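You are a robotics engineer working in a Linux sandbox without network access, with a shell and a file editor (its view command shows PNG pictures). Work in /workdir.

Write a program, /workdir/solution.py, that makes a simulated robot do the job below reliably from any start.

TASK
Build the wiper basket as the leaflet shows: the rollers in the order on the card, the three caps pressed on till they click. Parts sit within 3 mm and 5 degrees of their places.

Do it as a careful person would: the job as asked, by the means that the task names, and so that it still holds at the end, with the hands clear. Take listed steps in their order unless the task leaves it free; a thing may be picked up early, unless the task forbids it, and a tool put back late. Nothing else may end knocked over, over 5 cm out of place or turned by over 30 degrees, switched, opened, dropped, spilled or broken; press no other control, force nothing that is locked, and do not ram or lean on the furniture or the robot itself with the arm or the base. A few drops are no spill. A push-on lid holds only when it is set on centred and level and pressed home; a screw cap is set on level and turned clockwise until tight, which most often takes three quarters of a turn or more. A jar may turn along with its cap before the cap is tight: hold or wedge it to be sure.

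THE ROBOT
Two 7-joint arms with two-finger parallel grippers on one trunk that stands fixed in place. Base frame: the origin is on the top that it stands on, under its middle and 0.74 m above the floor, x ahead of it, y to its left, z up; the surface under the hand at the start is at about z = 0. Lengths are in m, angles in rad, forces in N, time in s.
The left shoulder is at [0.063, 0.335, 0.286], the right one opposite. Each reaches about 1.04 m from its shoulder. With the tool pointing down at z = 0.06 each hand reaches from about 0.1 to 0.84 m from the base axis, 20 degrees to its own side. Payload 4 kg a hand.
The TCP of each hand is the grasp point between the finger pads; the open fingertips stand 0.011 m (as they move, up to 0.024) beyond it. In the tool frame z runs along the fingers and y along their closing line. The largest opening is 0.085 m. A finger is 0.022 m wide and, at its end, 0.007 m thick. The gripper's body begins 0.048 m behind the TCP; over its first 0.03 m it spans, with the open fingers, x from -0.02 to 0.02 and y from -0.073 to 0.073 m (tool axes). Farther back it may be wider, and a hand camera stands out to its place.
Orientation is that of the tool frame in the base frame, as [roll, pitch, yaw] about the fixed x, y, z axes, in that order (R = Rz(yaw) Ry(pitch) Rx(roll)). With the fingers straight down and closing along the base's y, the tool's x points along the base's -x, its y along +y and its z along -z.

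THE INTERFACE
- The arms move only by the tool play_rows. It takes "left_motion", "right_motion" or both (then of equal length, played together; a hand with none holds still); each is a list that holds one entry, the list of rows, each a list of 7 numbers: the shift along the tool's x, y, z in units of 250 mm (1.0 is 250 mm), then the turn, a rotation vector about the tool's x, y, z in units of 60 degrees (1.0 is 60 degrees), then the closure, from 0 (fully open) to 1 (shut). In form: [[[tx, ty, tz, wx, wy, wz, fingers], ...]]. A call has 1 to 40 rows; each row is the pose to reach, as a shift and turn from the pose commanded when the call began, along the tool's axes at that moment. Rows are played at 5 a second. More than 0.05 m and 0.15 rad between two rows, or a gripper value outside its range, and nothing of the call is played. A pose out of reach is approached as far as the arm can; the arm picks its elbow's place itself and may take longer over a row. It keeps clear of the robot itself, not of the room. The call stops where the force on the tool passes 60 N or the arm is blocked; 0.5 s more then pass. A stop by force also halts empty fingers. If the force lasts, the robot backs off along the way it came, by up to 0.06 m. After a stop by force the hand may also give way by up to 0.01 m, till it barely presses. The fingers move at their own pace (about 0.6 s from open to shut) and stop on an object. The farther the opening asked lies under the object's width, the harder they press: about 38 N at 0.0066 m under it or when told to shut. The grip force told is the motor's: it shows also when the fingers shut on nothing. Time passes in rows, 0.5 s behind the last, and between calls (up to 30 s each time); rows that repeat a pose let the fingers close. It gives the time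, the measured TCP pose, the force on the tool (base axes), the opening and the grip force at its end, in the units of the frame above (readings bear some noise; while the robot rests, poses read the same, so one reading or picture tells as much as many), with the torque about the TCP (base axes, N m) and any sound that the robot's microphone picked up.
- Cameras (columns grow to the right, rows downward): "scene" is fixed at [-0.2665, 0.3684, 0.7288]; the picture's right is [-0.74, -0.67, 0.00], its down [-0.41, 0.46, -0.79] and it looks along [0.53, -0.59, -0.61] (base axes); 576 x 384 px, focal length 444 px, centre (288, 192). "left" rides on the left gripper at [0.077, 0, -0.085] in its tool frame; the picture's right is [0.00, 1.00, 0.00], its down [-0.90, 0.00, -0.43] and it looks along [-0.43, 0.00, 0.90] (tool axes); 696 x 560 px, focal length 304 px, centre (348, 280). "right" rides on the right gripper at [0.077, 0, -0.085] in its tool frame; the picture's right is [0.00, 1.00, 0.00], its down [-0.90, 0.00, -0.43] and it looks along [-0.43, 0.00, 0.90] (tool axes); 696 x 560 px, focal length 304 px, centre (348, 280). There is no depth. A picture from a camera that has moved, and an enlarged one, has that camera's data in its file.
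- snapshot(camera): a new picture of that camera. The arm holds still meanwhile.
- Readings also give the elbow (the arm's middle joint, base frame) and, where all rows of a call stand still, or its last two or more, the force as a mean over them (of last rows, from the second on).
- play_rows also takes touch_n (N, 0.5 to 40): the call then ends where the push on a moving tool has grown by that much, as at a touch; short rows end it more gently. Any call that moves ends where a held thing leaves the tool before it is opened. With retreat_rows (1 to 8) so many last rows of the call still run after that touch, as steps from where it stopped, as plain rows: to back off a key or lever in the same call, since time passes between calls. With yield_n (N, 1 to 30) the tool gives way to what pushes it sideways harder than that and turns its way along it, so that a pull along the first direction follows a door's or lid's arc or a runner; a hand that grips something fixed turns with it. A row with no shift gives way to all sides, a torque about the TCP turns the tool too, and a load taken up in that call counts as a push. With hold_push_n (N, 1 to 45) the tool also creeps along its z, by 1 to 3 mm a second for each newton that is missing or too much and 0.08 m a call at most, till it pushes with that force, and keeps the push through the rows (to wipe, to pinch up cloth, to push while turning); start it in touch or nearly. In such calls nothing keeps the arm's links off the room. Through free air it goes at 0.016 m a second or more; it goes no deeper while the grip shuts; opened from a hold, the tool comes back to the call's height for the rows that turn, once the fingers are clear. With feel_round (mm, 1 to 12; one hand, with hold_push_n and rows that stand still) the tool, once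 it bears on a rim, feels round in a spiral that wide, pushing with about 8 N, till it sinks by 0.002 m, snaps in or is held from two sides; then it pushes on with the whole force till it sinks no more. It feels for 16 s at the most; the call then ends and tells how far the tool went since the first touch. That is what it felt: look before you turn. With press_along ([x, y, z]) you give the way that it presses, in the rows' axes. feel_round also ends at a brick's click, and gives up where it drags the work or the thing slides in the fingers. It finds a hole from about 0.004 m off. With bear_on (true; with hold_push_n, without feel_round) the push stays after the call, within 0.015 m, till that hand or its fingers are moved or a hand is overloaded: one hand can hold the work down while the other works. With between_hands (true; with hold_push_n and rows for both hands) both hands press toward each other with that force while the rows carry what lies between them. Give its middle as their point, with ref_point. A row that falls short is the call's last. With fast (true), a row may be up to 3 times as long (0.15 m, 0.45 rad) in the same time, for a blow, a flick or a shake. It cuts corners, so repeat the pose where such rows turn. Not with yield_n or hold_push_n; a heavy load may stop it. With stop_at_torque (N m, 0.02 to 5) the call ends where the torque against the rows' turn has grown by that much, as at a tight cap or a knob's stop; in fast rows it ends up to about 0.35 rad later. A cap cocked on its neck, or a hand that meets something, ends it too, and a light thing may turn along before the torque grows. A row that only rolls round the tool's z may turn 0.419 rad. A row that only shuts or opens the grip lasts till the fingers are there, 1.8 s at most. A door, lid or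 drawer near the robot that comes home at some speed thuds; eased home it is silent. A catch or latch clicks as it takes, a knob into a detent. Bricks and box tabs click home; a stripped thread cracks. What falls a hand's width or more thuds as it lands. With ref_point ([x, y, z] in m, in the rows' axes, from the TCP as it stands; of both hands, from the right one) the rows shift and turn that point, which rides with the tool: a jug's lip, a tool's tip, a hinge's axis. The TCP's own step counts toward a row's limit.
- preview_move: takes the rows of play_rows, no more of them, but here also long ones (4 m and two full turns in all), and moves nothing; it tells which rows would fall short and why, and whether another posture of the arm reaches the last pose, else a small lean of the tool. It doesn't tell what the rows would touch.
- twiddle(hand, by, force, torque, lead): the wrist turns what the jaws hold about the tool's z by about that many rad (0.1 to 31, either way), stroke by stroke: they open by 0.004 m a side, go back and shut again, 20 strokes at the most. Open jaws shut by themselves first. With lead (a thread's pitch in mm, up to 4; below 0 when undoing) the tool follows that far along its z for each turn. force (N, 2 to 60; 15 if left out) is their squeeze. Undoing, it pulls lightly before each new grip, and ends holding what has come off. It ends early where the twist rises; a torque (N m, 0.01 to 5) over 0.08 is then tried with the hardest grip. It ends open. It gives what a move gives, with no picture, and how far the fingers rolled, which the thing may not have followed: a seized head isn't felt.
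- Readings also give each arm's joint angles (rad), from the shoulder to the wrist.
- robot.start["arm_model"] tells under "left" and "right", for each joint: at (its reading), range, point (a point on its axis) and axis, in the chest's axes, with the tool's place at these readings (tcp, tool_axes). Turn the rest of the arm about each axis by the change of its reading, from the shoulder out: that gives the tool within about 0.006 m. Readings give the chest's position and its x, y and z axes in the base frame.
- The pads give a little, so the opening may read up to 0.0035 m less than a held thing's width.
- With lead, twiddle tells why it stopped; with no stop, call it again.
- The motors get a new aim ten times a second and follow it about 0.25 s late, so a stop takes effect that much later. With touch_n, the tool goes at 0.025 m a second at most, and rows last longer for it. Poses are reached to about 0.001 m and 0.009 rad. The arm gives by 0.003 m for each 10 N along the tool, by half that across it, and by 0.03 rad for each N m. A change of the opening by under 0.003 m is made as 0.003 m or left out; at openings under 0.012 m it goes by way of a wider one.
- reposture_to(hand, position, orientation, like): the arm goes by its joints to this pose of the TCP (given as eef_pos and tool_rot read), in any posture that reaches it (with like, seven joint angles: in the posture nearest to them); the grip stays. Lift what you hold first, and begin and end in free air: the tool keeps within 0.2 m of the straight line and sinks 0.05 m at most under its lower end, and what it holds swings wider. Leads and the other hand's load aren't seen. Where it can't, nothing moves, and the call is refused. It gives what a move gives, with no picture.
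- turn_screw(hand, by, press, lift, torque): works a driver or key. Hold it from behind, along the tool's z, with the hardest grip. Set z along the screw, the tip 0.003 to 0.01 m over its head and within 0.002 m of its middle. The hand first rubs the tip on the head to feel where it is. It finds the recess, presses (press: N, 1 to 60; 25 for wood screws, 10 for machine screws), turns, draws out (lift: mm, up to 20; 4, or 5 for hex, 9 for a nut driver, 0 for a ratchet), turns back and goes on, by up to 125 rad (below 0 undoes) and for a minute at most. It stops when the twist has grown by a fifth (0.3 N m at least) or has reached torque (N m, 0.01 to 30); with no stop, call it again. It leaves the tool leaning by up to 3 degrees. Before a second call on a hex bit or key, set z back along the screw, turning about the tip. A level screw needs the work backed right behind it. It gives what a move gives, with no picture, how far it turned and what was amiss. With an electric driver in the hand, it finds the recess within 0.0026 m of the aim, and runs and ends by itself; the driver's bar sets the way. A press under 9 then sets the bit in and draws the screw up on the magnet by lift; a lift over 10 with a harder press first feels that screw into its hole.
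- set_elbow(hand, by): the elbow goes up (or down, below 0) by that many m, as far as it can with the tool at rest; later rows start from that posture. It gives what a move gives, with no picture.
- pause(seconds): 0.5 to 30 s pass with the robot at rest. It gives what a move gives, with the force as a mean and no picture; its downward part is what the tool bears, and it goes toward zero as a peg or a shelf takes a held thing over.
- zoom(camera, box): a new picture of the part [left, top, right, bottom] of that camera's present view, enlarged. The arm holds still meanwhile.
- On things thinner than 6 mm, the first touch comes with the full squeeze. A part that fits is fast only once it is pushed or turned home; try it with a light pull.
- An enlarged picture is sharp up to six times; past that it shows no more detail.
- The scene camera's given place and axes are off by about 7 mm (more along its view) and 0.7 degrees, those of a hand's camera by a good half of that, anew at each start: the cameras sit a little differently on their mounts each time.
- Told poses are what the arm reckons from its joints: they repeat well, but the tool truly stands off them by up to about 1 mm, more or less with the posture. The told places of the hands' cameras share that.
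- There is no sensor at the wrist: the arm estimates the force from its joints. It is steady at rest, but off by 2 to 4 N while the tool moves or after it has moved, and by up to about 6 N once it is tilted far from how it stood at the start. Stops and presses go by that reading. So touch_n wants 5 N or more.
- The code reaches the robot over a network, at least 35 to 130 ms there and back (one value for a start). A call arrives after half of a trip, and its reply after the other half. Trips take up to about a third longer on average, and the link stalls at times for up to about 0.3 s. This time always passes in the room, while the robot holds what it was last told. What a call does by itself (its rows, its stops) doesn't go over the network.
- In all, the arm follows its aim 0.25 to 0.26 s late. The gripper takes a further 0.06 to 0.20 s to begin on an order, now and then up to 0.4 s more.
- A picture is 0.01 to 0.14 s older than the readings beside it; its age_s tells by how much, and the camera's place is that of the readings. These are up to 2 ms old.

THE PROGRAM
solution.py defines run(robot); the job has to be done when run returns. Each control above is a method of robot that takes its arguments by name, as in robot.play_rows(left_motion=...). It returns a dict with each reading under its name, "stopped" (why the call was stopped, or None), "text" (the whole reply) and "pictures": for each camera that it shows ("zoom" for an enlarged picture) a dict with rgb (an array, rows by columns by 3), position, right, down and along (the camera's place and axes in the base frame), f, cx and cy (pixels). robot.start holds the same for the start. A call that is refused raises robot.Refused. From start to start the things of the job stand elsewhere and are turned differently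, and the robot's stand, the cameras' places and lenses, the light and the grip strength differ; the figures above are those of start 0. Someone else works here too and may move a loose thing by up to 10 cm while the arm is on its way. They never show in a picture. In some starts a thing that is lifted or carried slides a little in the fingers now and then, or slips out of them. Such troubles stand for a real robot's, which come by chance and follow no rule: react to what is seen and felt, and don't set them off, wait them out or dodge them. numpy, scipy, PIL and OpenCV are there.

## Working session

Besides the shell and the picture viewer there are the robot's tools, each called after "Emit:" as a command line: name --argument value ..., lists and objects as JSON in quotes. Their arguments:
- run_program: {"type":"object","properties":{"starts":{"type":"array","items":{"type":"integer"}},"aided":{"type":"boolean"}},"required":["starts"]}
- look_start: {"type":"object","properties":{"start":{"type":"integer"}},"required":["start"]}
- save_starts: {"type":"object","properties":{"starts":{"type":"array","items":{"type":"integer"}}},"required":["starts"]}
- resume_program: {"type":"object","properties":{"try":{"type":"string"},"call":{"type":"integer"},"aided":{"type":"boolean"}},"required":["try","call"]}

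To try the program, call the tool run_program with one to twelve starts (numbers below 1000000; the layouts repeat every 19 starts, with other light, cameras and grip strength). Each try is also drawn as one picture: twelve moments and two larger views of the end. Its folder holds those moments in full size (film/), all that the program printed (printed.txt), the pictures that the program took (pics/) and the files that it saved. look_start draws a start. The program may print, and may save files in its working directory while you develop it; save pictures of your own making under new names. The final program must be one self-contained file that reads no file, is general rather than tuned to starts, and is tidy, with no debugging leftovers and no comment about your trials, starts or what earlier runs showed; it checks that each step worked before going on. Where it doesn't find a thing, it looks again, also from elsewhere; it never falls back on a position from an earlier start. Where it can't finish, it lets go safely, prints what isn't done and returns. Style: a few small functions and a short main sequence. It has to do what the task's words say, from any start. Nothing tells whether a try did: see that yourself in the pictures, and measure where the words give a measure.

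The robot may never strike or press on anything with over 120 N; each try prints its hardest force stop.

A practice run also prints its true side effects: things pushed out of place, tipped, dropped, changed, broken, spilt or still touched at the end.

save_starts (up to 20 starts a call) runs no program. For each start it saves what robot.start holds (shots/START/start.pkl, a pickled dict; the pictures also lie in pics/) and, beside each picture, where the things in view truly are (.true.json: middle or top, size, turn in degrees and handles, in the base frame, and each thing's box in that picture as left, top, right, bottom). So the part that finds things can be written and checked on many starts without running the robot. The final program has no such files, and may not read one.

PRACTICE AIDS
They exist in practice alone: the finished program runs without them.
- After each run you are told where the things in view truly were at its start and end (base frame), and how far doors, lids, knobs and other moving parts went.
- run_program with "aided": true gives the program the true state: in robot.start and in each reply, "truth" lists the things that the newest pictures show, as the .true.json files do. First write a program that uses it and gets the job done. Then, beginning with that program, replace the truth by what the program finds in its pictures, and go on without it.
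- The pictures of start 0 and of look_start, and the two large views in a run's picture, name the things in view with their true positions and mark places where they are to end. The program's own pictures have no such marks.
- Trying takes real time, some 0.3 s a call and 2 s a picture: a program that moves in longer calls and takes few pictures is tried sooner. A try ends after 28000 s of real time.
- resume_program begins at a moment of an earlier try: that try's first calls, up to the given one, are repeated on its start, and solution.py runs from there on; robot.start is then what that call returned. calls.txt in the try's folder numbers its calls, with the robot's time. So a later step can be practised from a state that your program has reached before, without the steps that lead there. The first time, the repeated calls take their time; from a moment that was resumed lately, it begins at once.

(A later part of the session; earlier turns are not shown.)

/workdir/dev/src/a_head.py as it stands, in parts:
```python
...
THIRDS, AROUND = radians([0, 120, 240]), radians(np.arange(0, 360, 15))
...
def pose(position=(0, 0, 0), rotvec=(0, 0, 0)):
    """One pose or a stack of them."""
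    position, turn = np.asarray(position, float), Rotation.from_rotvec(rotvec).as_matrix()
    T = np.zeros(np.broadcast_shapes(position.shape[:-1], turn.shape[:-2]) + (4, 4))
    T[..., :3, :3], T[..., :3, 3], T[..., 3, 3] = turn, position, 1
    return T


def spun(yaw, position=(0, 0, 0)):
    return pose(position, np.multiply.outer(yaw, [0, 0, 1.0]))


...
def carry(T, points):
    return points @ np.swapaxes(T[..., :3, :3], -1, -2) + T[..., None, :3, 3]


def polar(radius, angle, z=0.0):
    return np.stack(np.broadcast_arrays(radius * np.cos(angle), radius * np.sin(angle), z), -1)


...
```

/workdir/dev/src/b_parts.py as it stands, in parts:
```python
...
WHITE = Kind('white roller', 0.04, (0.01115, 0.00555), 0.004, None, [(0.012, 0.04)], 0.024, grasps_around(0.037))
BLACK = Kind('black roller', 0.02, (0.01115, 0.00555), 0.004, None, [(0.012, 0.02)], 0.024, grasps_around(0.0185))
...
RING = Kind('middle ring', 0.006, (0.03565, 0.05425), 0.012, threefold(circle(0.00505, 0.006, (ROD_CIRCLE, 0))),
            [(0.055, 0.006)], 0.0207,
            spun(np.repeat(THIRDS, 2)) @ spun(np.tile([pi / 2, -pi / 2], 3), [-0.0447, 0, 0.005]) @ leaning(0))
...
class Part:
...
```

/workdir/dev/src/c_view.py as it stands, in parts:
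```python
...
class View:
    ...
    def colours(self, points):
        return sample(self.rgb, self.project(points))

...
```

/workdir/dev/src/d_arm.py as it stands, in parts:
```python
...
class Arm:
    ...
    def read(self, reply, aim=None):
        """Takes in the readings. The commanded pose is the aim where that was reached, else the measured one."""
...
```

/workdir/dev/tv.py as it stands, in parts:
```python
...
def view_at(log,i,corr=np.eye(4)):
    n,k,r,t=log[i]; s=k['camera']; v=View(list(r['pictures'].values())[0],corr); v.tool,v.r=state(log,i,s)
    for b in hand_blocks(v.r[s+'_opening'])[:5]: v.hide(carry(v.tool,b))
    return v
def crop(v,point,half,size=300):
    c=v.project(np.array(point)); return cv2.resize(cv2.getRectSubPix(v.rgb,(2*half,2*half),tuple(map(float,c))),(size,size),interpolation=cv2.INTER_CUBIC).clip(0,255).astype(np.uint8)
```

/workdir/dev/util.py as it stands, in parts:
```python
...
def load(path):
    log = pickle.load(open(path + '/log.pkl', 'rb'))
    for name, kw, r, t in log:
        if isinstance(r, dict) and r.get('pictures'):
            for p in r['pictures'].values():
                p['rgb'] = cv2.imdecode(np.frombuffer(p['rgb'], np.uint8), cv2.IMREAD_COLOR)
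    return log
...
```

```bash
cd /workdir/runs; ls | tail -30; cut -c1-200 008_start38/notes.txt
```

```text
002_start0
003_start0
004_start0
005_start0
006_start19
006_start20
006_start21
006_start22
006_start23
006_start24
006_start25
006_start26
006_start27
006_start28
007_start0
008_start38
008_start39
008_start40
008_start41
008_start42
008_start43
008_start44
008_start45
008_start46
008_start47
008_start48
008_start49
[2] drift [ 0.48 -0.01  0.52  0.02 -0.02  0.    0.03]
[3] plan 0.7458 4 [ 1.2696  0.5094 -0.0001  1.5804  0.5336  1.5326 -2.3841]
[5] drift [-0.32  0.06 -0.51 -0.02  0.17  0.14 -0.19]
[7] base [ 0.3105 -0.1197 -0.0086] [-0.0009  0.0019  0.002 ] 0.5595
[7] plan 0.2475 0 [ 0.8404  0.0378 -0.0007  1.986   0.2222  1.2167 -2.0632]
[8] drift [ 0.07 -0.01  0.07  0.01  0.   -0.01 -0.  ]
[9] base [ 0.3096 -0.1156 -0.0068] [-0.0045  0.0015  0.0031] 0.5807
[9] plan 0.3413 0 [ 0.9472  0.1649 -0.0006  1.8398  0.2471  1.0874 -1.4068]
[10] drift [-0.03  0.   -0.03 -0.01  0.    0.01  0.  ]
[11] base [ 0.3069 -0.1179 -0.0078] [-0.0003  0.0028  0.0042] 0.5734
[11] plan 2.564 2 [ 1.5982 -0.1756 -0.0303  2.4475  0.8061  1.0835 -2.0991]
[12] drift [-0.36 -0.01 -0.3  -0.   -0.03 -0.06  0.06]
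[14] base [ 0.3102 -0.1194 -0.0081] [-0.0016 -0.0023  0.003 ] 0.648
[14] plan 0.7796 0 [ 0.9077 -0.0022 -0.0008  2.0272  0.1291  0.9179 -0.5405]
[15] drift [ 0.54 -0.01  0.54  0.01  0.01  0.01 -0.  ]
[17] base [ 0.3066 -0.1203 -0.0071] [ 0.0002 -0.0002  0.0035] 0.6004
[17] plan 1.5011 4 [-0.2635  0.2316 -0.0007  2.0226 -0.6888  1.2527  2.2674]
[18] drift [ 0.7   0.06  0.87  0.02 -0.12  0.18  0.2 ]
[20] base [ 0.3095 -0.1196 -0.0086] [ 0.0061 -0.0037  0.0024] 0.5907
[20] calibration [ 0.0014 -0.0025 -0.0078 -0.0011 -0.0017  0.0046 -0.0012  0.3102 -0.1196] [0.1534 0.4995 0.2415 0.2448 0.099  0.2332]
[20] plan 1.5155 4 [ 1.2607  0.4332 -0.0007  1.1921  0.1559  1.3498 -0.7593]
[21] drift [ 0.11 -0.    0.19  0.   -0.1  -0.    0.07]
[22] loose m(410,65)0.81 w(281,161)0.70 w(236,189)0.70 w(255,108)0.67 w(223,62)0.64 w(177,91)0.60 w(204,143)0.56
[22] plan 0.3399 1 [ 0.9727 -0.1156 -0.0018  1.8563  0.2202  1.331  -1.2813]
[23] drift [ 0.31 -0.02  0.26  0.01  0.04  0.01 -0.05]
[25] loose w(236,189)0.70 w(177,91)0.60 m(410,65)0.85 w(255,109)0.62 w(204,144)0.59 w(224,63)0.67 w(282,161)0.58 b(173,-343)0.69 b(231,-287)0.67 b(177,-286)0.69 b(232,-403)0.69 b(235,-346)0.68 b(177,-
[25] plan 0.7385 0 [-0.4889 -0.3191 -0.0009  2.0009  0.0081  1.2332 -0.0375]
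[26] drift [ 1.1  -0.16  0.6   0.02  0.38  0.11 -0.58]
[28] loose w(236,189)0.70 w(177,91)0.60 m(410,65)0.85 w(255,109)0.62 w(204,144)0.59 w(224,63)0.67 w(282,161)0.58 c(187,-210)0.70 s(408,-211)0.79 b(232,-286)0.68 b(178,-285)0.68 b(178,-400)0.68 b(174,-
[28] card [ 0.4653 -0.3683 -0.003 ] 0.0374 0.7312
[28] plan 0.9319 0 [ 0.4228  0.0225 -0.0006  2.0369  0.8122  0.9758 -1.6459]
[29] drift [-0.72  0.03 -0.73 -0.02  0.03  0.03 -0.02]
[31] card [ 0.4638 -0.3681  0.0022] 0.0352 0.6587
[31] cells [ 63. 249. 247.  71. 244.  68. 244.  71. 241.  66.  68. 238.]
[31] [['b', 'w', 'w', 'b'], ['w', 'b', 'w', 'b'], ['w', 'b', 'b', 'w']] [array([ 0.288, -0.081,  0.   ]), array([ 0.355, -0.12 ,  0.   ]), array([ 0.288, -0.159,  0.   ])]
[31] plan 16.3425 14 [ 0.6436  0.4538  0.387   1.7069  0.0185  1.6867 -2.8562]
[32] drift [-0.14 -0.01 -0.21 -0.01  0.04  0.01 -0.09]
[34] confirm black roller False [ 0.2313 -0.2873  0.004 ] 0.0 0.6989
[36] confirm black roller True [ 0.2323 -0.2873  0.004 ] 0.0 0.5895
[39] gripped 0.0236 [ 0.1 -0.2  0.6]
[40] plan 2.5815 4 [ 1.2124  0.5769  0.1759  1.4652  0.2411  1.7199 -2.6448]
[41] drift [-0. -0. -0.  0.  0. -0. -0.]
[44] aim 0.7972 [-0.  -1.5  0.8] [-0.6  0.5  0. ] base 0.5423 [ 0.42 -0.54] 0.0236
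[46] lowered [ 0.7 -0.4 18.7] 0.0194 False
[49] seated 0.4798 [0.7 0.6 0. ]
[49] plan 5.5588 22 [ 1.5992  0.5474 -0.      1.5131  0.5804  1.508  -2.2892]
[50] drift [-0.06  0.   -0.1  -0.    0.04  0.02 -0.04]
[52] confirm white roller False [0.2231 0.062  0.004 ] 0.0 0.5271
[54] confirm white roller True [0.223  0.0623 0.004 ] 0.0 0.558
[57] gripped 0.024 [ 0.3  1.3 -0.1]
[58] plan 2.4531 19 [ 0.9675  0.6391  0.1848  1.3513  0.2214  1.7751 -2.6392]
[59] drift [ 0.04  0.    0.07  0.   -0.03 -0.01  0.04]
[62] aim 0.5983 [0.3 1.3 1.5] [-0.   0.1 -0. ] base 0.4883 [ 0.56 -0.34] 0.024
[64]   EVENT play_rows 125.4  stopped in row 4 (right hand): the force on the tool changed by as much as was asked; the commanded 
[64] lowered [ 1.3 -0.6  1.6] 0.0 True
[67] seated 0.5225 [ 0.6 -0.5  0. ]
[67] plan 7.2068 23 [ 1.5776  0.5392 -0.0001  1.5277  0.6873  1.3547 -2.0902]
[68] drift [-0.07  0.   -0.11  0.    0.05  0.03 -0.04]
[70] confirm white roller False [0.2544 0.1086 0.004 ] 0.0 0.5426
[72] confirm white roller True [0.2544 0.1088 0.004 ] 0.0 0.5713
[75] gripped 0.0228 [-0.1  0.2  0. ]
[76] plan 4.5228 10 [ 0.0656  0.302  -0.0003  1.9187 -0.5058  1.444   2.4904]
[78] drift [-0.45  0.06 -0.59 -0.02  0.13 -0.09 -0.19]
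[82] aim 0.5982 [-0.8 -0.2  1.4] [-0.   0.3  0. ] base 0.5134 [ 0.71 -0.48] 0.0228
[84]   EVENT play_rows 160.5  stopped in row 4 (right hand): the force on the tool changed by as much as was asked; the commanded 
[84] lowered [ 0.1 -0.7  1.2] 0.0 True
[87] seated 0.64 [-0.1 -0.6  0. ]
[87] plan 5.5035 22 [ 1.7042  0.6137  0.0311  1.392   0.5294  1.5887 -2.3135]
[89] drift [ 0.2   0.01  0.33  0.02 -0.14 -0.07  0.13]
[92] confirm white roller False [0.1769 0.0911 0.004 ] 0.0 0.5166
[94] confirm white roller True [0.1767 0.0911 0.004 ] 0.0 0.6124
[97] gripped 0.024 [ 0.   1.3 -0.7]
[98] plan 1.128 22 [ 1.2867  0.4435 -0.0001  1.6936  0.4852  1.5333 -2.4903]
[99] drift [ 0.14 -0.    0.21  0.01 -0.06 -0.04  0.07]
[102] aim 0.5711 [0.5 1.  0.4] [ 0.1  0.3 -0. ] base 0.53 [ 0.39 -0.15] 0.024
[104]   EVENT play_rows 192.2  stopped in row 4 (right hand): the force on the tool changed by as much as was asked; the commanded 
[104] lowered [ 0.4 -0.3  0.3] 0 True
[107] seated 0.4595 [1.3 0.  0. ]
[107] plan 17.0118 17 [ 0.9091  0.3604  0.1421  1.831   0.292   1.57   -2.6868]
[108] drift [ 0.24  0.02  0.32  0.01 -0.06 -0.03  0.11]
[111] confirm black roller False [ 0.1773 -0.2851  0.004 ] 0.0 0.6668
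[113] confirm black roller True [ 0.1781 -0.2855  0.004 ] 0.0 0.685
[116] gripped 0.024 [-0.4 -0.7  1.3]
[117] plan 1.478 0 [ 0.9699  0.6395  0.1871  1.3521  0.2215  1.7756 -2.6405]
[118] drift [ 0.18  0.03  0.32  0.01 -0.12 -0.02  0.15]
[122] aim 0.8201 [ 0.4 -0.1  0.2] [-0.3  0.4 -0. ] base 0.4634 [ 0.32 -0.3 ] 0.024
[124]   EVENT play_rows 218.6  stopped in row 3 (right hand): the force on the tool changed by as much as was asked; the commanded 
[124] lowered [-0.1 -0.2  0.1] 0 True
[127] seated 0.5095 [-0.2 -0.4  0. ]
[127] plan 17.8416 13 [ 0.3289  0.4471  0.3619  1.7135  0.0474  1.6772 -2.8374]
[128] drift [ 0.14  0.02  0.21  0.01 -0.04 -0.    0.08]
[130] confirm black roller False [ 0.235  -0.3447  0.004 ] 0.0 0.6551
[132] confirm black roller True [ 0.2359 -0.3454  0.004 ] 0.0 0.5541
[135] gripped 0.0231 [ 0.3 -1.3  1.6]
[136] plan 3.6788 20 [ 0.0639  0.3009 -0.0003  1.9212 -0.5066  1.4435  2.4886]
[139] drift [-0.38  0.05 -0.49 -0.01  0.1  -0.07 -0.15]
[143] aim 0.6433 [-0.6 -0.6  0.6] [-0.3  0.2 -0. ] base 0.4909 [ 0.27 -0.24] 0.0231
[145]   EVENT play_rows 255.3  stopped in row 3 (right hand): the force on the tool changed by as much as was asked; the commanded 
[145] lowered [-0.  -0.3  0.8] 0 True
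[148] seated 0.5672 [-0.3  0.   0. ]
[148] plan 6.4271 0 [ 0.9098  0.4897  0.      1.3637 -0.0001  1.2882  0.6596]
[149] drift [-0.   -0.   -0.01  0.    0.   -0.   -0.  ]
[151] confirm middle ring False [0.4098 0.0657 0.0138] 0.0003 0.8064
[153] confirm middle ring True [0.4091 0.0651 0.0137] -0.0011 0.8264
[156] gripped 0.0207 [-0.3 -0.5  0.4]
[157] plan 2.3051 2 [ 0.7421  0.2004 -0.0004  1.7923  0.0071  1.1528 -1.2668]
[158] drift [ 0.36  0.01  0.44  0.01 -0.1   0.01  0.11]
[162] aim 0.5975 [-1.3  0.7 -0. ] [-0.2 -0.3  0.2] base 0.3599 [-0.3  -0.11] 0.0207
[164]   EVENT play_rows 283.6  stopped in row 3 (right hand): the force on the tool changed by as much as was asked; the commanded 
[164] lowered [-0.1  0.   1.2] 0 True
[167] seated 0.6232 [-0.5 -0.   0. ]
[167] plan 5.1205 23 [ 1.5279  0.6541 -0.0001  1.3169  0.6902  1.4002 -1.9928]
[168] drift [-0.02  0.   -0.03 -0.    0.02  0.01 -0.01]
[170] confirm white roller False [0.2818 0.161  0.004 ] 0.0 0.6872
[172] confirm white roller True [0.2814 0.1611 0.004 ] 0.0 0.5264
[175] gripped 0.0228 [-0.3  2.4 -0.7]
[176] plan 0.4459 21 [ 1.2835  0.4428 -0.0001  1.6932  0.4827  1.5336 -2.4818]
[177] drift [ 0.1  -0.01  0.15  0.01 -0.04 -0.03  0.05]
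[180] aim 0.5107 [-0.   0.9  0.5] [ 0.  1. -0.] base 0.4527 [ 0.29 -0.24] 0.0228
[182]   EVENT play_rows 305.8  stopped in row 3 (right hand): the force on the tool changed by as much as was asked; the commanded 
[182] lowered [0.3 0.1 0.4] 0 True
[185] seated 0.5408 [ 0.4 -0.2  0. ]
[185] plan 3.2962 23 [ 1.6731  0.6204 -0.      1.3799  0.6489  1.4598 -2.1163]
[186] drift [-0.04  0.   -0.06 -0.    0.03  0.02 -0.01]
[188] confirm white roller False [0.2032 0.1439 0.004 ] 0.0 0.481
[188] TROUBLE the white roller is not where it was
[188] plan 3.1151 0 [ 1.6292  0.5991 -0.0002  1.4191  0.7371  1.2688 -1.911 ]
[189] drift [-0.05  0.   -0.09 -0.    0.05  0.03 -0.03]
[191] confirm white roller False [0.2356 0.1898 0.004 ] 0.0 0.515
[193] confirm white roller True [0.2355 0.1901 0.004 ] 0.0 0.4956
[196] gripped 0.0236 [0.  1.3 0.2]
[197] plan 1.1564 17 [ 0.9712  0.6364  0.1897  1.3547  0.2215  1.7701 -2.644 ]
[198] drift [ 0.07  0.01  0.12 -0.   -0.04 -0.01  0.06]
[201] aim 0.6353 [-0.7  1.4  0.8] [-0.2 -0.2  0. ] base 0.4302 [ 0.24 -0.32] 0.0236
[203]   EVENT play_rows 331.7  stopped in row 3 (right hand): the force on the tool changed by as much as was asked; the commanded 
[203] lowered [ 0.6 -0.6  0.6] 0 True
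[206] seated 0.5899 [ 0.6 -0.6  0. ]
[206] plan 22.7303 8 [-0.6602  0.3698 -0.1494  1.8229 -0.2852  1.5705  2.6898]
[209] drift [-0.31  0.06 -0.43 -0.01  0.1  -0.04 -0.17]
[212] confirm black roller False [ 0.1726 -0.3415  0.004 ] 0.0 0.6718
[214] confirm black roller True [ 0.1729 -0.342   0.004 ] 0.0 0.6239
[217] gripped 0.0231 [ 0.6 -0.7 -0.3]
[218] plan 4.5313 1 [ 0.0641  0.3005 -0.0003  1.9226 -0.5089  1.4422  2.4929]
[219] drift [-0.57  0.1  -0.77 -0.01  0.18 -0.12 -0.26]
[223] aim 0.671 [0.3 0.  0.6] [ 0.5 -0.  -0. ] base 0.4324 [ 0.48 -0.11] 0.0231
[225]   EVENT play_rows 366.5  stopped in row 3 (right hand): the force on the tool changed by as much as was asked; the commanded 
[225] lowered [ 0.1 -0.4  0.1] 0 True
[228] seated 0.5838 [ 0.1 -0.7  0. ]
[228] plan 9.3226 7 [-0.9275  0.3712 -0.152   1.8208 -0.2825  1.5719  2.6914]
[229] drift [ 0.34 -0.    0.45  0.01 -0.08  0.06  0.15]
[232] confirm black roller False [ 0.2318 -0.4009  0.004 ] 0.0 0.6045
[234] confirm black roller True [ 0.2319 -0.4012  0.004 ] 0.0 0.6073
[237] gripped 0.024 [-0.7 -1.7  0.3]
[238] plan 0.9762 4 [ 0.4057  0.4936 -0.0309  1.6108 -0.4144  1.6031  2.5521]
[239] drift [-0.49  0.15 -0.8  -0.02  0.3  -0.11 -0.37]
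[243] aim 0.7186 [ 0.5 -0.4  1.5] [0.4 0.1 0. ] base 0.3665 [ 0.16 -1.02] 0.024
[245]   EVENT play_rows 395.6  stopped in row 2 (right hand): the force on the tool changed by as much as was asked; the commanded 
[245] lowered [ 0.  -0.7  1.6] 0 True
[248] seated 0.5975 [-0.1 -1.6  0. ]
[248] plan 10.9568 6 [-1.1028  0.3481 -0.112   1.8541 -0.3251  1.549   2.6663]
[249] drift [ 0.45  0.01  0.61  0.02 -0.09  0.08  0.19]
[252] confirm black roller False [ 0.1771 -0.3999  0.004 ] 0.0 0.6989
[254] confirm black roller True [ 0.1772 -0.4003  0.004 ] 0.0 0.6272
[257] gripped 0.0228 [ 0.3 -1.5 -0.3]
[258] plan 0.8667 3 [ 0.1433  0.4457 -0.0001  1.6912 -0.5413  1.4862  2.3964]
[259] drift [-0.55  0.15 -0.87 -0.02  0.34 -0.16 -0.39]
[263] aim 0.6672 [ 0.4 -0.7  0.2] [-0.3 -0.2 -0. ] base 0.3764 [ 0.6  -0.52] 0.0228
[265]   EVENT play_rows 423.1  stopped in row 2 (right hand): the force on the tool changed by as much as was asked; the commanded 
[265] lowered [ 0.1 -0.3  0.2] 0 True
[268] seated 0.5684 [ 0.3 -0.1  0. ]
[268] plan 0.326 10 [ 0.7222 -0.0278 -0.0002  1.7776 -0.2161  1.4679  1.9261]
[269] drift [-0.27  0.01 -0.26 -0.01 -0.01  0.01  0.01]
[270] loose c(402,-501)0.74 c(280,-491)0.72 s(409,-213)0.73 w(205,144)0.53 c(186,-210)0.76
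[270] plan 5.2014 23 [ 1.6721  0.6203 -0.      1.38    0.6492  1.4592 -2.1156]
[272] drift [ 0.04  0.    0.07 -0.   -0.04 -0.02  0.03]
[274] confirm white roller False [0.2035 0.1434 0.004 ] 0.0 0.4607
[274] TROUBLE the white roller is not where it was
[274] plan 0.4204 21 [ 0.8919 -0.041  -0.0012  1.7896  0.228   1.4218 -1.7158]
[275] drift [ 0.25 -0.01  0.24  0.01  0.01  0.   -0.02]
[276] loose c(402,-501)0.74 s(409,-213)0.73 c(186,-210)0.72 c(279,-491)0.68
[276] plan 0.6376 20 [-0.1202 -0.2625 -0.0022  1.9659  0.1872  1.3055 -0.9663]
[277] drift [ 0.97 -0.12  0.62  0.01  0.25  0.13 -0.4 ]
[279] loose s(407,-211)0.81 w(366,-254)0.52 c(402,-500)0.75 c(279,-490)0.74 c(187,-210)0.71
[279] plan 2.2417 15 [ 0.6199  0.5665  0.2667  1.4939  0.1371  1.7387 -2.7242]
[280] drift [-0.22  0.   -0.35 -0.01  0.1   0.03 -0.16]
[283] confirm white roller False [ 0.3662 -0.2558  0.004 ] 0.0 0.082
[283] TROUBLE the white roller is not where it was
[283] plan 0.2953 18 [ 0.8624  0.0002 -0.0007  1.7496  0.1467  1.5655 -2.4475]
[284] drift [ 0.03 -0.    0.03  0.    0.    0.    0.  ]
[285] loose c(402,-500)0.75 c(279,-490)0.74 s(407,-212)0.75 c(187,-210)0.73
[285] plan 0.5161 18 [-0.1233 -0.1873 -0.0015  1.9133  0.2285  1.3923 -1.4871]
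[286] drift [ 0.66 -0.05  0.5   0.01  0.11  0.05 -0.18]
[288] loose s(408,-211)0.81 w(362,-256)0.52 c(402,-501)0.78 c(280,-491)0.74 c(187,-211)0.73
[288] plan 1.9318 15 [ 0.6214  0.5575  0.2669  1.5101  0.1384  1.7317 -2.7262]
[289] drift [-0.23 -0.   -0.37 -0.01  0.11  0.03 -0.16]
[292] confirm white roller False [ 0.3647 -0.2553  0.004 ] 0.0 0.0803
[292] TROUBLE the white roller is not where it was
[292] plan 0.2883 18 [ 0.8624  0.0002 -0.0007  1.7496  0.1467  1.5655 -2.4475]
[293] drift [ 0. -0.  0.  0.  0. -0.  0.]
[294] loose c(402,-501)0.78 c(280,-491)0.74 m(446,-189)0.46 s(407,-212)0.76 c(186,-210)0.73
[294] plan 0.5041 18 [-0.1233 -0.1873 -0.0015  1.9133  0.2285  1.3923 -1.4871]
[295] drift [ 0.64 -0.05  0.49  0.01  0.11  0.05 -0.17]
[297] loose m(446,-189)0.46 s(408,-211)0.81 w(363,-256)0.52 c(402,-501)0.77 c(279,-491)0.74 c(187,-210)0.73
[297] plan 1.8787 15 [ 0.62    0.5587  0.2663  1.5078  0.1389  1.7325 -2.7254]
[298] drift [-0.23  0.   -0.37 -0.01  0.11  0.03 -0.17]
[301] confirm white roller False [ 0.3658 -0.2563  0.004 ] 0.0 0.0758
[301] TROUBLE the white roller is not where it was
[301] plan 0.2903 18 [ 0.8624  0.0002 -0.0007  1.7496  0.1467  1.5655 -2.4475]
[302] drift [-0. -0. -0.  0.  0.  0. -0.]
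[303] loose m(446,-189)0.46 c(402,-501)0.77 c(279,-491)0.74 s(407,-212)0.76 c(187,-211)0.74
[303] plan 0.5031 18 [-0.1233 -0.1873 -0.0015  1.9133  0.2285  1.3923 -1.4871]
[304] drift [ 0.65 -0.05  0.49  0.01  0.11  0.05 -0.17]
[306] loose m(446,-189)0.46 s(408,-210)0.81 w(362,-256)0.51 c(401,-500)0.75 c(279,-490)0.74 c(187,-210)0.72
[306] plan 1.976 15 [ 0.622   0.5567  0.2671  1.5115  0.1383  1.7311 -2.7266]
[307] drift [-0.24  0.   -0.38 -0.01  0.11  0.03 -0.17]
[310] confirm white roller False [ 0.3654 -0.2554  0.004 ] 0.0 0.0867
[310] TROUBLE the white roller is not where it was
[310] plan 0.2893 18 [ 0.8624  0.0002 -0.0007  1.7496  0.1467  1.5655 -2.4475]
[311] drift [ 0.02 -0.    0.02 -0.    0.    0.   -0.01]
[312] loose c(401,-500)0.75 c(279,-490)0.74 m(447,-189)0.49 s(407,-212)0.75 c(186,-210)0.74
[312] plan 0.5156 18 [-0.1233 -0.1873 -0.0015  1.9133  0.2285  1.3923 -1.4871]
[313] drift [ 0.66 -0.05  0.51  0.01  0.11  0.05 -0.17]
[315] loose m(447,-189)0.49 s(407,-211)0.81 c(401,-500)0.76 c(279,-491)0.74 c(187,-210)0.73
[315] plan 0.6395 3 [ 1.1768  0.4026 -0.0005  1.2395  0.0897  1.2905 -0.4076]
[317] drift [-0.38  0.08 -0.65 -0.02  0.33  0.06 -0.23]
[319] loose m(447,-189)0.49 s(407,-211)0.81 c(401,-500)0.76 c(279,-491)0.74 c(187,-210)0.73
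[319] plan 1.0505 14 [-0.8984  0.1075 -0.0007  1.6344  0.2264  1.4376 -1.7548]
[321] drift [ 0.95  0.05  1.12  0.02 -0.14 -0.03  0.19]
[323] loose m(447,-189)0.49 s(407,-211)0.81 c(187,-210)0.73 w(260,-635)0.66 c(280,-491)0.70 c(403,-500)0.66
[323] plan 3.8722 13 [-0.5568  0.4966  0.01    1.6026  0.4888  1.5592 -2.4504]
[324] drift [ 0.02 -0.    0.03 -0.   -0.01 -0.01  0.01]
[326] confirm white roller False [ 0.2613 -0.6347  0.004 ] 0.0 0.514
[326] TROUBLE the white roller is not where it was
[326] Traceback (most recent call last):
  File "solution.py", line 830, in run
    try: _run(r)
         ~~~~^^^
  File "solution.py", line 800, in run
    mount(arm, bench, kind, seat)
    ~~~~~^^^^^^^^^^^^^^^^^^^^^^^^
  File "solution.py", line 775, in mount
    raise Trouble(f'the {kind.name} could not be put in place')
<run_path>.Trouble: the white roller could not be put in place
```

```bash
cd /workdir/runs; grep -H -E "TROUBLE|EVENT|press|refused|felt" 008_start*/notes.txt | sed 's/008_start//; s/\/notes.txt//' | cut -c1-150 | awk '{k=$0; sub(/\[[0-9]+\]/,"",k); if (k!=p) print; p=k}'
```

```text
38:[64]   EVENT play_rows 125.4  stopped in row 4 (right hand): the force on the tool changed by as much as was asked; the commanded 
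38:[84]   EVENT play_rows 160.5  stopped in row 4 (right hand): the force on the tool changed by as much as was asked; the commanded 
38:[104]   EVENT play_rows 192.2  stopped in row 4 (right hand): the force on the tool changed by as much as was asked; the commanded 
38:[124]   EVENT play_rows 218.6  stopped in row 3 (right hand): the force on the tool changed by as much as was asked; the commanded 
38:[145]   EVENT play_rows 255.3  stopped in row 3 (right hand): the force on the tool changed by as much as was asked; the commanded 
38:[164]   EVENT play_rows 283.6  stopped in row 3 (right hand): the force on the tool changed by as much as was asked; the commanded 
38:[182]   EVENT play_rows 305.8  stopped in row 3 (right hand): the force on the tool changed by as much as was asked; the commanded 
38:[188] TROUBLE the white roller is not where it was
38:[203]   EVENT play_rows 331.7  stopped in row 3 (right hand): the force on the tool changed by as much as was asked; the commanded 
38:[225]   EVENT play_rows 366.5  stopped in row 3 (right hand): the force on the tool changed by as much as was asked; the commanded 
38:[245]   EVENT play_rows 395.6  stopped in row 2 (right hand): the force on the tool changed by as much as was asked; the commanded 
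38:[265]   EVENT play_rows 423.1  stopped in row 2 (right hand): the force on the tool changed by as much as was asked; the commanded 
38:[274] TROUBLE the white roller is not where it was
39:[66]   EVENT play_rows 138.8  stopped in row 4 (right hand): the force on the tool changed by as much as was asked; the commanded 
39:[84]   EVENT play_rows 168.1  stopped in row 4 (right hand): the force on the tool changed by as much as was asked; the commanded 
39:[105]   EVENT play_rows 207.4  stopped in row 4 (right hand): the force on the tool changed by as much as was asked; the commanded 
39:[124]   EVENT play_rows 234.1  stopped in row 3 (right hand): the force on the tool changed by as much as was asked; the commanded 
39:[145]   EVENT play_rows 271.6  stopped in row 3 (right hand): the force on the tool changed by as much as was asked; the commanded 
39:[165]   EVENT play_rows 301.5  stopped in row 3 (right hand): the force on the tool changed by as much as was asked; the commanded 
39:[171] TROUBLE the white roller is not where it was
39:[186]   EVENT play_rows 330.8  stopped in row 3 (right hand): the force on the tool changed by as much as was asked; the commanded 
39:[190]   EVENT play_rows 337.1  stopped in row 10 (left hand): the arm was blocked (arm near the other arm); the commanded pose is n
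39:[190] TROUBLE stopped in row 10 (left hand): the arm was blocked (arm near the other arm); the commanded pose is n
39:[209]   EVENT play_rows 366.9  stopped in row 3 (right hand): the force on the tool changed by as much as was asked; the commanded 
39:[229]   EVENT play_rows 394.9  stopped in row 3 (right hand): the force on the tool changed by as much as was asked; the commanded 
39:[249]   EVENT play_rows 421.8  stopped in row 2 (right hand): the force on the tool changed by as much as was asked; the commanded 
39:[269]   EVENT play_rows 453.2  stopped in row 2 (right hand): the force on the tool changed by as much as was asked; the commanded 
39:[291]   EVENT play_rows 485.9  stopped in row 2 (right hand): the force on the tool changed by as much as was asked; the commanded 
39:[331]   EVENT play_rows 542.1  stopped in row 1 (right hand): the force on the tool changed by as much as was asked; the commanded 
39:[332]   EVENT play_rows 545.0  stopped in row 1 (right hand): it sank and bears again, or is held from two sides; the commanded pos
39:[332] felt [ 1.  -0.3  2.4]
39:[333]   EVENT play_rows 546.2 snap stopped in row 1 (right hand): the force on the tool changed by as much as was asked; the commanded 
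39:[340]   EVENT play_rows 553.1  stopped in row 1 (right hand): the force on the tool changed by as much as was asked; the commanded 
39:[341] press 25 [-0.6 -0.1  0.5] [-4.4 -4.6 15.6] snap
39:[357]   EVENT play_rows 575.0  stopped in row 1 (right hand): the force on the tool changed by as much as was asked; the commanded 
39:[358]   EVENT play_rows 578.0  stopped in row 1 (right hand): it sank and bears again, or is held from two sides; the commanded pos
39:[358] felt [ 0.3 -0.4  2.3]
39:[359]   EVENT play_rows 579.2  stopped in row 1 (right hand): the force on the tool changed by as much as was asked; the commanded 
39:[366]   EVENT play_rows 586.2  stopped in row 1 (right hand): the force on the tool changed by as much as was asked; the commanded 
39:[367] press 25 [-0.   0.3  1.6] [-1.5 -3.7 13.8] 
39:[368]   EVENT play_rows 587.7 snap None
39:[368] press 45 [0.2 0.3 0.4] [-4.2 -6.3 24.9] snap
39:    press(arm, bench, seat)
39:  File "solution.py", line 755, in press
40:[63]   EVENT play_rows 134.4  stopped in row 4 (left hand): the force on the tool changed by as much as was asked; the commanded p
40:[85]   EVENT play_rows 175.8  stopped in row 4 (left hand): the force on the tool changed by as much as was asked; the commanded p
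40:[107]   EVENT play_rows 217.1  stopped in row 4 (left hand): the force on the tool changed by as much as was asked; the commanded p
40:[128]   EVENT play_rows 251.8  stopped in row 3 (left hand): the force on the tool changed by as much as was asked; the commanded p
40:[148]   EVENT play_rows 280.2  stopped in row 3 (left hand): the force on the tool changed by as much as was asked; the commanded p
40:[167]   EVENT play_rows 309.7  stopped in row 3 (left hand): the force on the tool changed by as much as was asked; the commanded p
40:[173] TROUBLE the white roller is not where it was
40:[188]   EVENT play_rows 337.4  stopped in row 3 (left hand): the force on the tool changed by as much as was asked; the commanded p
40:[194] TROUBLE the white roller is not where it was
40:[222]   EVENT play_rows 378.6  stopped in row 3 (left hand): the force on the tool changed by as much as was asked; the commanded p
40:[243]   EVENT play_rows 412.2  stopped in row 3 (left hand): the force on the tool changed by as much as was asked; the commanded p
40:[263]   EVENT play_rows 439.6  stopped in row 2 (left hand): the force on the tool changed by as much as was asked; the commanded p
40:[283]   EVENT play_rows 466.2  stopped in row 2 (left hand): the force on the tool changed by as much as was asked; the commanded p
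40:[292] TROUBLE the white roller is not where it was
41:[66]   EVENT play_rows 145.0  stopped in row 4 (right hand): the force on the tool changed by as much as was asked; the commanded 
41:[84]   EVENT play_rows 174.6  stopped in row 4 (right hand): the force on the tool changed by as much as was asked; the commanded 
41:[105]   EVENT play_rows 214.2  stopped in row 4 (right hand): the force on the tool changed by as much as was asked; the commanded 
41:[123]   EVENT play_rows 239.2  stopped in row 3 (right hand): the force on the tool changed by as much as was asked; the commanded 
41:[144]   EVENT play_rows 276.0  stopped in row 3 (right hand): the force on the tool changed by as much as was asked; the commanded 
41:[164]   EVENT play_rows 306.7  stopped in row 3 (right hand): the force on the tool changed by as much as was asked; the commanded 
41:[170] TROUBLE the white roller is not where it was
41:[185]   EVENT play_rows 333.4  stopped in row 3 (right hand): the force on the tool changed by as much as was asked; the commanded 
41:[191] TROUBLE the white roller is not where it was
41:[208]   EVENT play_rows 369.9  stopped in row 3 (right hand): the force on the tool changed by as much as was asked; the commanded 
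41:[230]   EVENT play_rows 406.0  stopped in row 3 (right hand): the force on the tool changed by as much as was asked; the commanded 
41:[250]   EVENT play_rows 435.4  stopped in row 2 (right hand): the force on the tool changed by as much as was asked; the commanded 
41:[270]   EVENT play_rows 465.3  stopped in row 2 (right hand): the force on the tool changed by as much as was asked; the commanded 
41:[291]   EVENT play_rows 492.9  stopped in row 2 (right hand): the force on the tool changed by as much as was asked; the commanded 
41:[310]   EVENT play_rows 515.3  stopped in row 1 (right hand): the force on the tool changed by as much as was asked; the commanded 
41:[331]   EVENT play_rows 545.6  stopped in row 1 (right hand): the force on the tool changed by as much as was asked; the commanded 
41:[332]   EVENT play_rows 552.6  stopped in row 1 (right hand): it sank and bears again, or is held from two sides; the commanded pos
41:[332] felt [0.3 1.3 1.6]
41:[333]   EVENT play_rows 553.7  stopped in row 1 (right hand): the force on the tool changed by as much as was asked; the commanded 
41:[340]   EVENT play_rows 561.9  stopped in row 1 (right hand): the force on the tool changed by as much as was asked; the commanded 
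41:[341] press 25 [-0.   0.5  2.2] [ 1.4 -1.7 14. ] 
41:[342]   EVENT play_rows 563.5 snap None
41:[342] press 45 [0.3 0.4 0.6] [-0.6 -4.4 25.7] snap
41:    press(arm, bench, seat)
41:  File "solution.py", line 755, in press
42:[66]   EVENT play_rows 140.3  stopped in row 4 (right hand): the force on the tool changed by as much as was asked; the commanded 
42:[78] TROUBLE the fingers missed the white roller
42:[82] TROUBLE the white roller is not where it was
42:[97]   EVENT play_rows 179.6  stopped in row 4 (right hand): the force on the tool changed by as much as was asked; the commanded 
42:[118]   EVENT play_rows 218.7  stopped in row 4 (right hand): the force on the tool changed by as much as was asked; the commanded 
42:[136]   EVENT play_rows 243.3  stopped in row 3 (right hand): the force on the tool changed by as much as was asked; the commanded 
42:[157]   EVENT play_rows 276.4  stopped in row 1 (right hand): the force on the tool changed by as much as was asked; the commanded 
42:[158] felt [ 0.9 -0.7 22.3]
42:[159]   EVENT play_rows 290.9  stopped in row 1 (right hand): the force on the tool changed by as much as was asked; the commanded 
42:[178]   EVENT play_rows 319.9  stopped in row 3 (right hand): the force on the tool changed by as much as was asked; the commanded 
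42:[184] TROUBLE the white roller is not where it was
42:[199]   EVENT play_rows 347.1  stopped in row 3 (right hand): the force on the tool changed by as much as was asked; the commanded 
42:[217]   EVENT play_rows 371.5  stopped in row 3 (right hand): the force on the tool changed by as much as was asked; the commanded 
42:[239]   EVENT play_rows 407.5  stopped in row 3 (right hand): the force on the tool changed by as much as was asked; the commanded 
42:[259]   EVENT play_rows 433.9  stopped in row 2 (right hand): the force on the tool changed by as much as was asked; the commanded 
42:[279]   EVENT play_rows 462.6  stopped in row 2 (right hand): the force on the tool changed by as much as was asked; the commanded 
42:[288] TROUBLE the white roller is not where it was
43:[69]   EVENT play_rows 152.5  stopped in row 4 (left hand): the force on the tool changed by as much as was asked; the commanded p
43:[87]   EVENT play_rows 179.5  stopped in row 4 (left hand): the force on the tool changed by as much as was asked; the commanded p
43:[99] TROUBLE the fingers missed the white roller
43:[103] TROUBLE the white roller is not where it was
43:[122]   EVENT play_rows 234.9  stopped in row 4 (left hand): the force on the tool changed by as much as was asked; the commanded p
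43:[142]   EVENT play_rows 265.7  stopped in row 3 (left hand): the force on the tool changed by as much as was asked; the commanded p
43:[163]   EVENT play_rows 300.6  stopped in row 3 (left hand): the force on the tool changed by as much as was asked; the commanded p
43:[183]   EVENT play_rows 331.6  stopped in row 3 (left hand): the force on the tool changed by as much as was asked; the commanded p
43:[189] TROUBLE the white roller is not where it was
43:[205]   EVENT play_rows 361.5  stopped in row 3 (left hand): the force on the tool changed by as much as was asked; the commanded p
43:[212] TROUBLE the white roller is not where it was
43:[237]   EVENT play_rows 417.2  stopped in row 3 (left hand): the force on the tool changed by as much as was asked; the commanded p
43:[257]   EVENT play_rows 452.2  stopped in row 3 (left hand): the force on the tool changed by as much as was asked; the commanded p
43:[276]   EVENT play_rows 479.5  stopped in row 2 (left hand): the force on the tool changed by as much as was asked; the commanded p
43:[295]   EVENT play_rows 505.1  stopped in row 2 (left hand): the force on the tool changed by as much as was asked; the commanded p
43:[302] TROUBLE the white roller is not where it was
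44:[68]   EVENT play_rows 153.3  stopped in row 4 (left hand): the force on the tool changed by as much as was asked; the commanded p
44:[86]   EVENT play_rows 183.0  stopped in row 4 (left hand): the force on the tool changed by as much as was asked; the commanded p
44:[107]   EVENT play_rows 223.7  stopped in row 4 (left hand): the force on the tool changed by as much as was asked; the commanded p
44:[113] TROUBLE the black roller is not where it was
44:[134]   EVENT play_rows 259.5  stopped in row 3 (left hand): the force on the tool changed by as much as was asked; the commanded p
44:[148] TROUBLE the fingers missed the black roller
44:[152] TROUBLE the black roller is not where it was
44:[168]   EVENT play_rows 308.6  stopped in row 3 (left hand): the force on the tool changed by as much as was asked; the commanded p
44:[186]   EVENT play_rows 337.6  stopped in row 3 (left hand): the force on the tool changed by as much as was asked; the commanded p
44:[206]   EVENT play_rows 366.8  stopped in row 3 (left hand): the force on the tool changed by as much as was asked; the commanded p
44:[226]   EVENT play_rows 395.3  stopped in row 3 (left hand): the force on the tool changed by as much as was asked; the commanded p
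44:[246]   EVENT play_rows 427.9  stopped in row 3 (left hand): the force on the tool changed by as much as was asked; the commanded p
44:[266]   EVENT play_rows 453.4  stopped in row 2 (left hand): the force on the tool changed by as much as was asked; the commanded p
44:[288]   EVENT play_rows 491.6  stopped in row 1 (left hand): the force on the tool changed by as much as was asked; the commanded p
44:[289]   EVENT play_rows 496.3  stopped in row 1 (left hand): it sank and bears again, or is held from two sides; the commanded pose
44:[289] felt [-0.8  1.6 -1.5]
44:[297] TROUBLE the white roller is not where it was
45:[63]   EVENT play_rows 129.2  stopped in row 4 (right hand): the force on the tool changed by as much as was asked; the commanded 
45:[83]   EVENT play_rows 165.5  stopped in row 4 (right hand): the force on the tool changed by as much as was asked; the commanded 
45:[91] TROUBLE the white roller is not where it was
45:[112]   EVENT play_rows 210.8  stopped in row 4 (right hand): the force on the tool changed by as much as was asked; the commanded 
45:[130]   EVENT play_rows 236.5  stopped in row 3 (right hand): the force on the tool changed by as much as was asked; the commanded 
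45:[152]   EVENT play_rows 278.6  stopped in row 3 (right hand): the force on the tool changed by as much as was asked; the commanded 
45:[171]   EVENT play_rows 307.7  stopped in row 3 (right hand): the force on the tool changed by as much as was asked; the commanded 
45:[191]   EVENT play_rows 335.2  stopped in row 3 (right hand): the force on the tool changed by as much as was asked; the commanded 
45:[220]   EVENT play_rows 386.9  stopped in row 3 (right hand): the force on the tool changed by as much as was asked; the commanded 
45:[240]   EVENT play_rows 415.4  stopped in row 3 (right hand): the force on the tool changed by as much as was asked; the commanded 
45:[260]   EVENT play_rows 442.6  stopped in row 2 (right hand): the force on the tool changed by as much as was asked; the commanded 
45:[280]   EVENT play_rows 471.5  stopped in row 2 (right hand): the force on the tool changed by as much as was asked; the commanded 
45:[288] TROUBLE the white roller is not where it was
45:[374]   EVENT play_rows 678.1  stopped in row 2 (right hand): the force on the tool changed by as much as was asked; the commanded 
45:[392]   EVENT play_rows 700.5  stopped in row 1 (right hand): the force on the tool changed by as much as was asked; the commanded 
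45:[411]   EVENT play_rows 722.1 snap stopped in row 1 (right hand): the force on the tool changed by as much as was asked; the commanded 
45:[418]   EVENT play_rows 730.0  stopped in row 1 (right hand): the force on the tool changed by as much as was asked; the commanded 
45:[419] press 25 [-0.2 -0.6  0.2] [-4.2 -5.7 15.1] snap
45:[437]   EVENT play_rows 760.9  stopped in row 1 (right hand): the force on the tool changed by as much as was asked; the commanded 
45:[444]   EVENT play_rows 768.5  stopped in row 1 (right hand): the force on the tool changed by as much as was asked; the commanded 
45:[445] press 25 [0.1 0.4 1.4] [-3.7 -2.2 13.3] 
45:[446]   EVENT play_rows 770.2 snap None
45:[446] press 45 [0.3 0.1 0.4] [-5.2 -2.8 24. ] snap
45:    press(arm, bench, seat)
45:  File "solution.py", line 755, in press
46:[65]   EVENT play_rows 140.4  stopped in row 4 (left hand): the force on the tool changed by as much as was asked; the commanded p
46:[85]   EVENT play_rows 178.1  stopped in row 4 (left hand): the force on the tool changed by as much as was asked; the commanded p
46:[107]   EVENT play_rows 221.2  stopped in row 4 (left hand): the force on the tool changed by as much as was asked; the commanded p
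46:[120] TROUBLE the fingers missed the black roller
46:[125] TROUBLE the black roller is not where it was
46:[140]   EVENT play_rows 263.7  stopped in row 3 (left hand): the force on the tool changed by as much as was asked; the commanded p
46:[161]   EVENT play_rows 300.8  stopped in row 3 (left hand): the force on the tool changed by as much as was asked; the commanded p
46:[167] TROUBLE the middle ring is not where it was
46:[182]   EVENT play_rows 331.0  stopped in row 3 (left hand): the force on the tool changed by as much as was asked; the commanded p
46:[200]   EVENT play_rows 356.9  stopped in row 3 (left hand): the force on the tool changed by as much as was asked; the commanded p
46:[206] TROUBLE the white roller is not where it was
47:[36] TROUBLE the black roller is not where it was
47:[72]   EVENT play_rows 148.6  stopped in row 4 (right hand): the force on the tool changed by as much as was asked; the commanded 
47:[92]   EVENT play_rows 184.7  stopped in row 4 (right hand): the force on the tool changed by as much as was asked; the commanded 
47:[113]   EVENT play_rows 226.4  stopped in row 4 (right hand): the force on the tool changed by as much as was asked; the commanded 
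47:[157]   EVENT play_rows 312.6  stopped in row 3 (right hand): the force on the tool changed by as much as was asked; the commanded 
47:[175]   EVENT play_rows 340.5  stopped in row 3 (right hand): the force on the tool changed by as much as was asked; the commanded 
47:[195]   EVENT play_rows 376.8  stopped in row 3 (right hand): the force on the tool changed by as much as was asked; the commanded 
47:[201] TROUBLE the white roller is not where it was
47:[216]   EVENT play_rows 405.3  stopped in row 3 (right hand): the force on the tool changed by as much as was asked; the commanded 
47:[238]   EVENT play_rows 445.9  stopped in row 3 (right hand): the force on the tool changed by as much as was asked; the commanded 
47:[257]   EVENT play_rows 470.6  stopped in row 2 (right hand): the force on the tool changed by as much as was asked; the commanded 
47:[277]   EVENT play_rows 497.3  stopped in row 2 (right hand): the force on the tool changed by as much as was asked; the commanded 
47:[285] TROUBLE the white roller is not where it was
48:[66]   EVENT play_rows 143.2  stopped in row 4 (left hand): the force on the tool changed by as much as was asked; the commanded p
48:[85]   EVENT play_rows 172.8  stopped in row 4 (left hand): the force on the tool changed by as much as was asked; the commanded p
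48:[107]   EVENT play_rows 213.9  stopped in row 4 (left hand): the force on the tool changed by as much as was asked; the commanded p
48:[126]   EVENT play_rows 239.9  stopped in row 3 (left hand): the force on the tool changed by as much as was asked; the commanded p
48:[148]   EVENT play_rows 279.7  stopped in row 3 (left hand): the force on the tool changed by as much as was asked; the commanded p
48:[166]   EVENT play_rows 308.4  stopped in row 3 (left hand): the force on the tool changed by as much as was asked; the commanded p
48:[172] TROUBLE the white roller is not where it was
48:[187]   EVENT play_rows 335.6  stopped in row 3 (left hand): the force on the tool changed by as much as was asked; the commanded p
48:[193] TROUBLE the white roller is not where it was
49:[66]   EVENT play_rows 147.6  stopped in row 4 (left hand): the force on the tool changed by as much as was asked; the commanded p
49:[84]   EVENT play_rows 173.6  stopped in row 4 (left hand): the force on the tool changed by as much as was asked; the commanded p
49:[97]   EVENT play_rows 190.2 thud stopped in row 5 (left hand): the held thing left the tool; the commanded pose is now the measured o
49:[97] TROUBLE stopped in row 5 (left hand): the held thing left the tool; the commanded pose is now the measured o
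49:[106] TROUBLE the white roller is not where it was
49:[121]   EVENT play_rows 232.0  stopped in row 4 (left hand): the force on the tool changed by as much as was asked; the commanded p
49:[140]   EVENT play_rows 260.4  stopped in row 3 (left hand): the force on the tool changed by as much as was asked; the commanded p
49:[162]   EVENT play_rows 301.4  stopped in row 3 (left hand): the force on the tool changed by as much as was asked; the commanded p
49:[180]   EVENT play_rows 329.1  stopped in row 3 (left hand): the force on the tool changed by as much as was asked; the commanded p
49:[186] TROUBLE the white roller is not where it was
49:[214]   EVENT play_rows 378.0  stopped in row 3 (left hand): the force on the tool changed by as much as was asked; the commanded p
49:[234] TROUBLE the white roller is not where it was
```

```bash
cd /workdir/dev; cat mont.py; cat > an.py <<'EOF'
from tv import *
import re
def notes(run): return open(run+'/notes.txt').read().split('\n')
def nums(s): return np.array([float(x) for x in re.findall(r'-?\d+\.?\d*(?:e-?\d+)?',s)])
def corr_of(run):
    for n in notes(run):
        if 'calibration' in n:
            x=nums(n.split('calibration')[1])[:9]; return pose(x[:3],x[3:6]), spun(x[6],[*x[7:],0])
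def idx(n): return int(n[1:n.index(']')])
def save(ims,cols,path='/workdir/v/m.png'):
    h=max(i.shape[0] for i in ims); w=max(i.shape[1] for i in ims); rows=-(-len(ims)//cols)
    M=np.zeros((rows*h,cols*w,3),np.uint8)
    for k,i in enumerate(ims): M[k//cols*h:k//cols*h+i.shape[0],k%cols*w:k%cols*w+i.shape[1]]=i
    cv2.imwrite(path,M[...,::-1])
def label(im,t,y=12,c=(255,255,0)):
    im=np.ascontiguousarray(im); cv2.putText(im,t,(2,y),0,.4,(0,0,0),3); cv2.putText(im,t,(2,y),0,.4,c); return im
EOF
cat > a1.py <<'EOF'
from an import *
ims=[]
for s in range(38,50):
    run=f'../runs/008_start{s}'; N=notes(run); log=load(run); corr,base=corr_of(run); c=0
    for a,b in zip(N,N[1:]):
        if 'not where' in b and c<3:
            i=idx(a); v=view_at(log,i,corr); x=nums(a.split('[',2)[2]); kind=WHITE if 'white' in a else BLACK if 'black' in a else RING
            P=Part(kind,pose(x[:3]),x[-1])
            rim=np.median(v.colours(carry(P.pose, polar(0.008, AROUND, kind.height))),0)
            ims.append(label(label(crop(v,x[:3]+[0,0,kind.height],60,200),f'{s}:{i} {kind.name[0]} m{x[-1]:.2f}'),str(rim.round()),195)); c+=1
save(ims,7)
EOF
python a1.py
```

```text
import sys, numpy as np, cv2
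def mont(ims, path, cols=2, scale=1.0):
    h=max(i.shape[0] for i in ims); w=max(i.shape[1] for i in ims)
    rows=(len(ims)+cols-1)//cols
    M=np.zeros((h*rows,w*cols,3),np.uint8)
    for k,i in enumerate(ims):
        if i.ndim==2: i=np.dstack([i]*3)
        M[k//cols*h:k//cols*h+i.shape[0],k%cols*w:k%cols*w+i.shape[1]]=i
    if scale!=1: M=cv2.resize(M,None,fx=scale,fy=scale,interpolation=cv2.INTER_AREA)
    cv2.imwrite(path,M[...,::-1])
```

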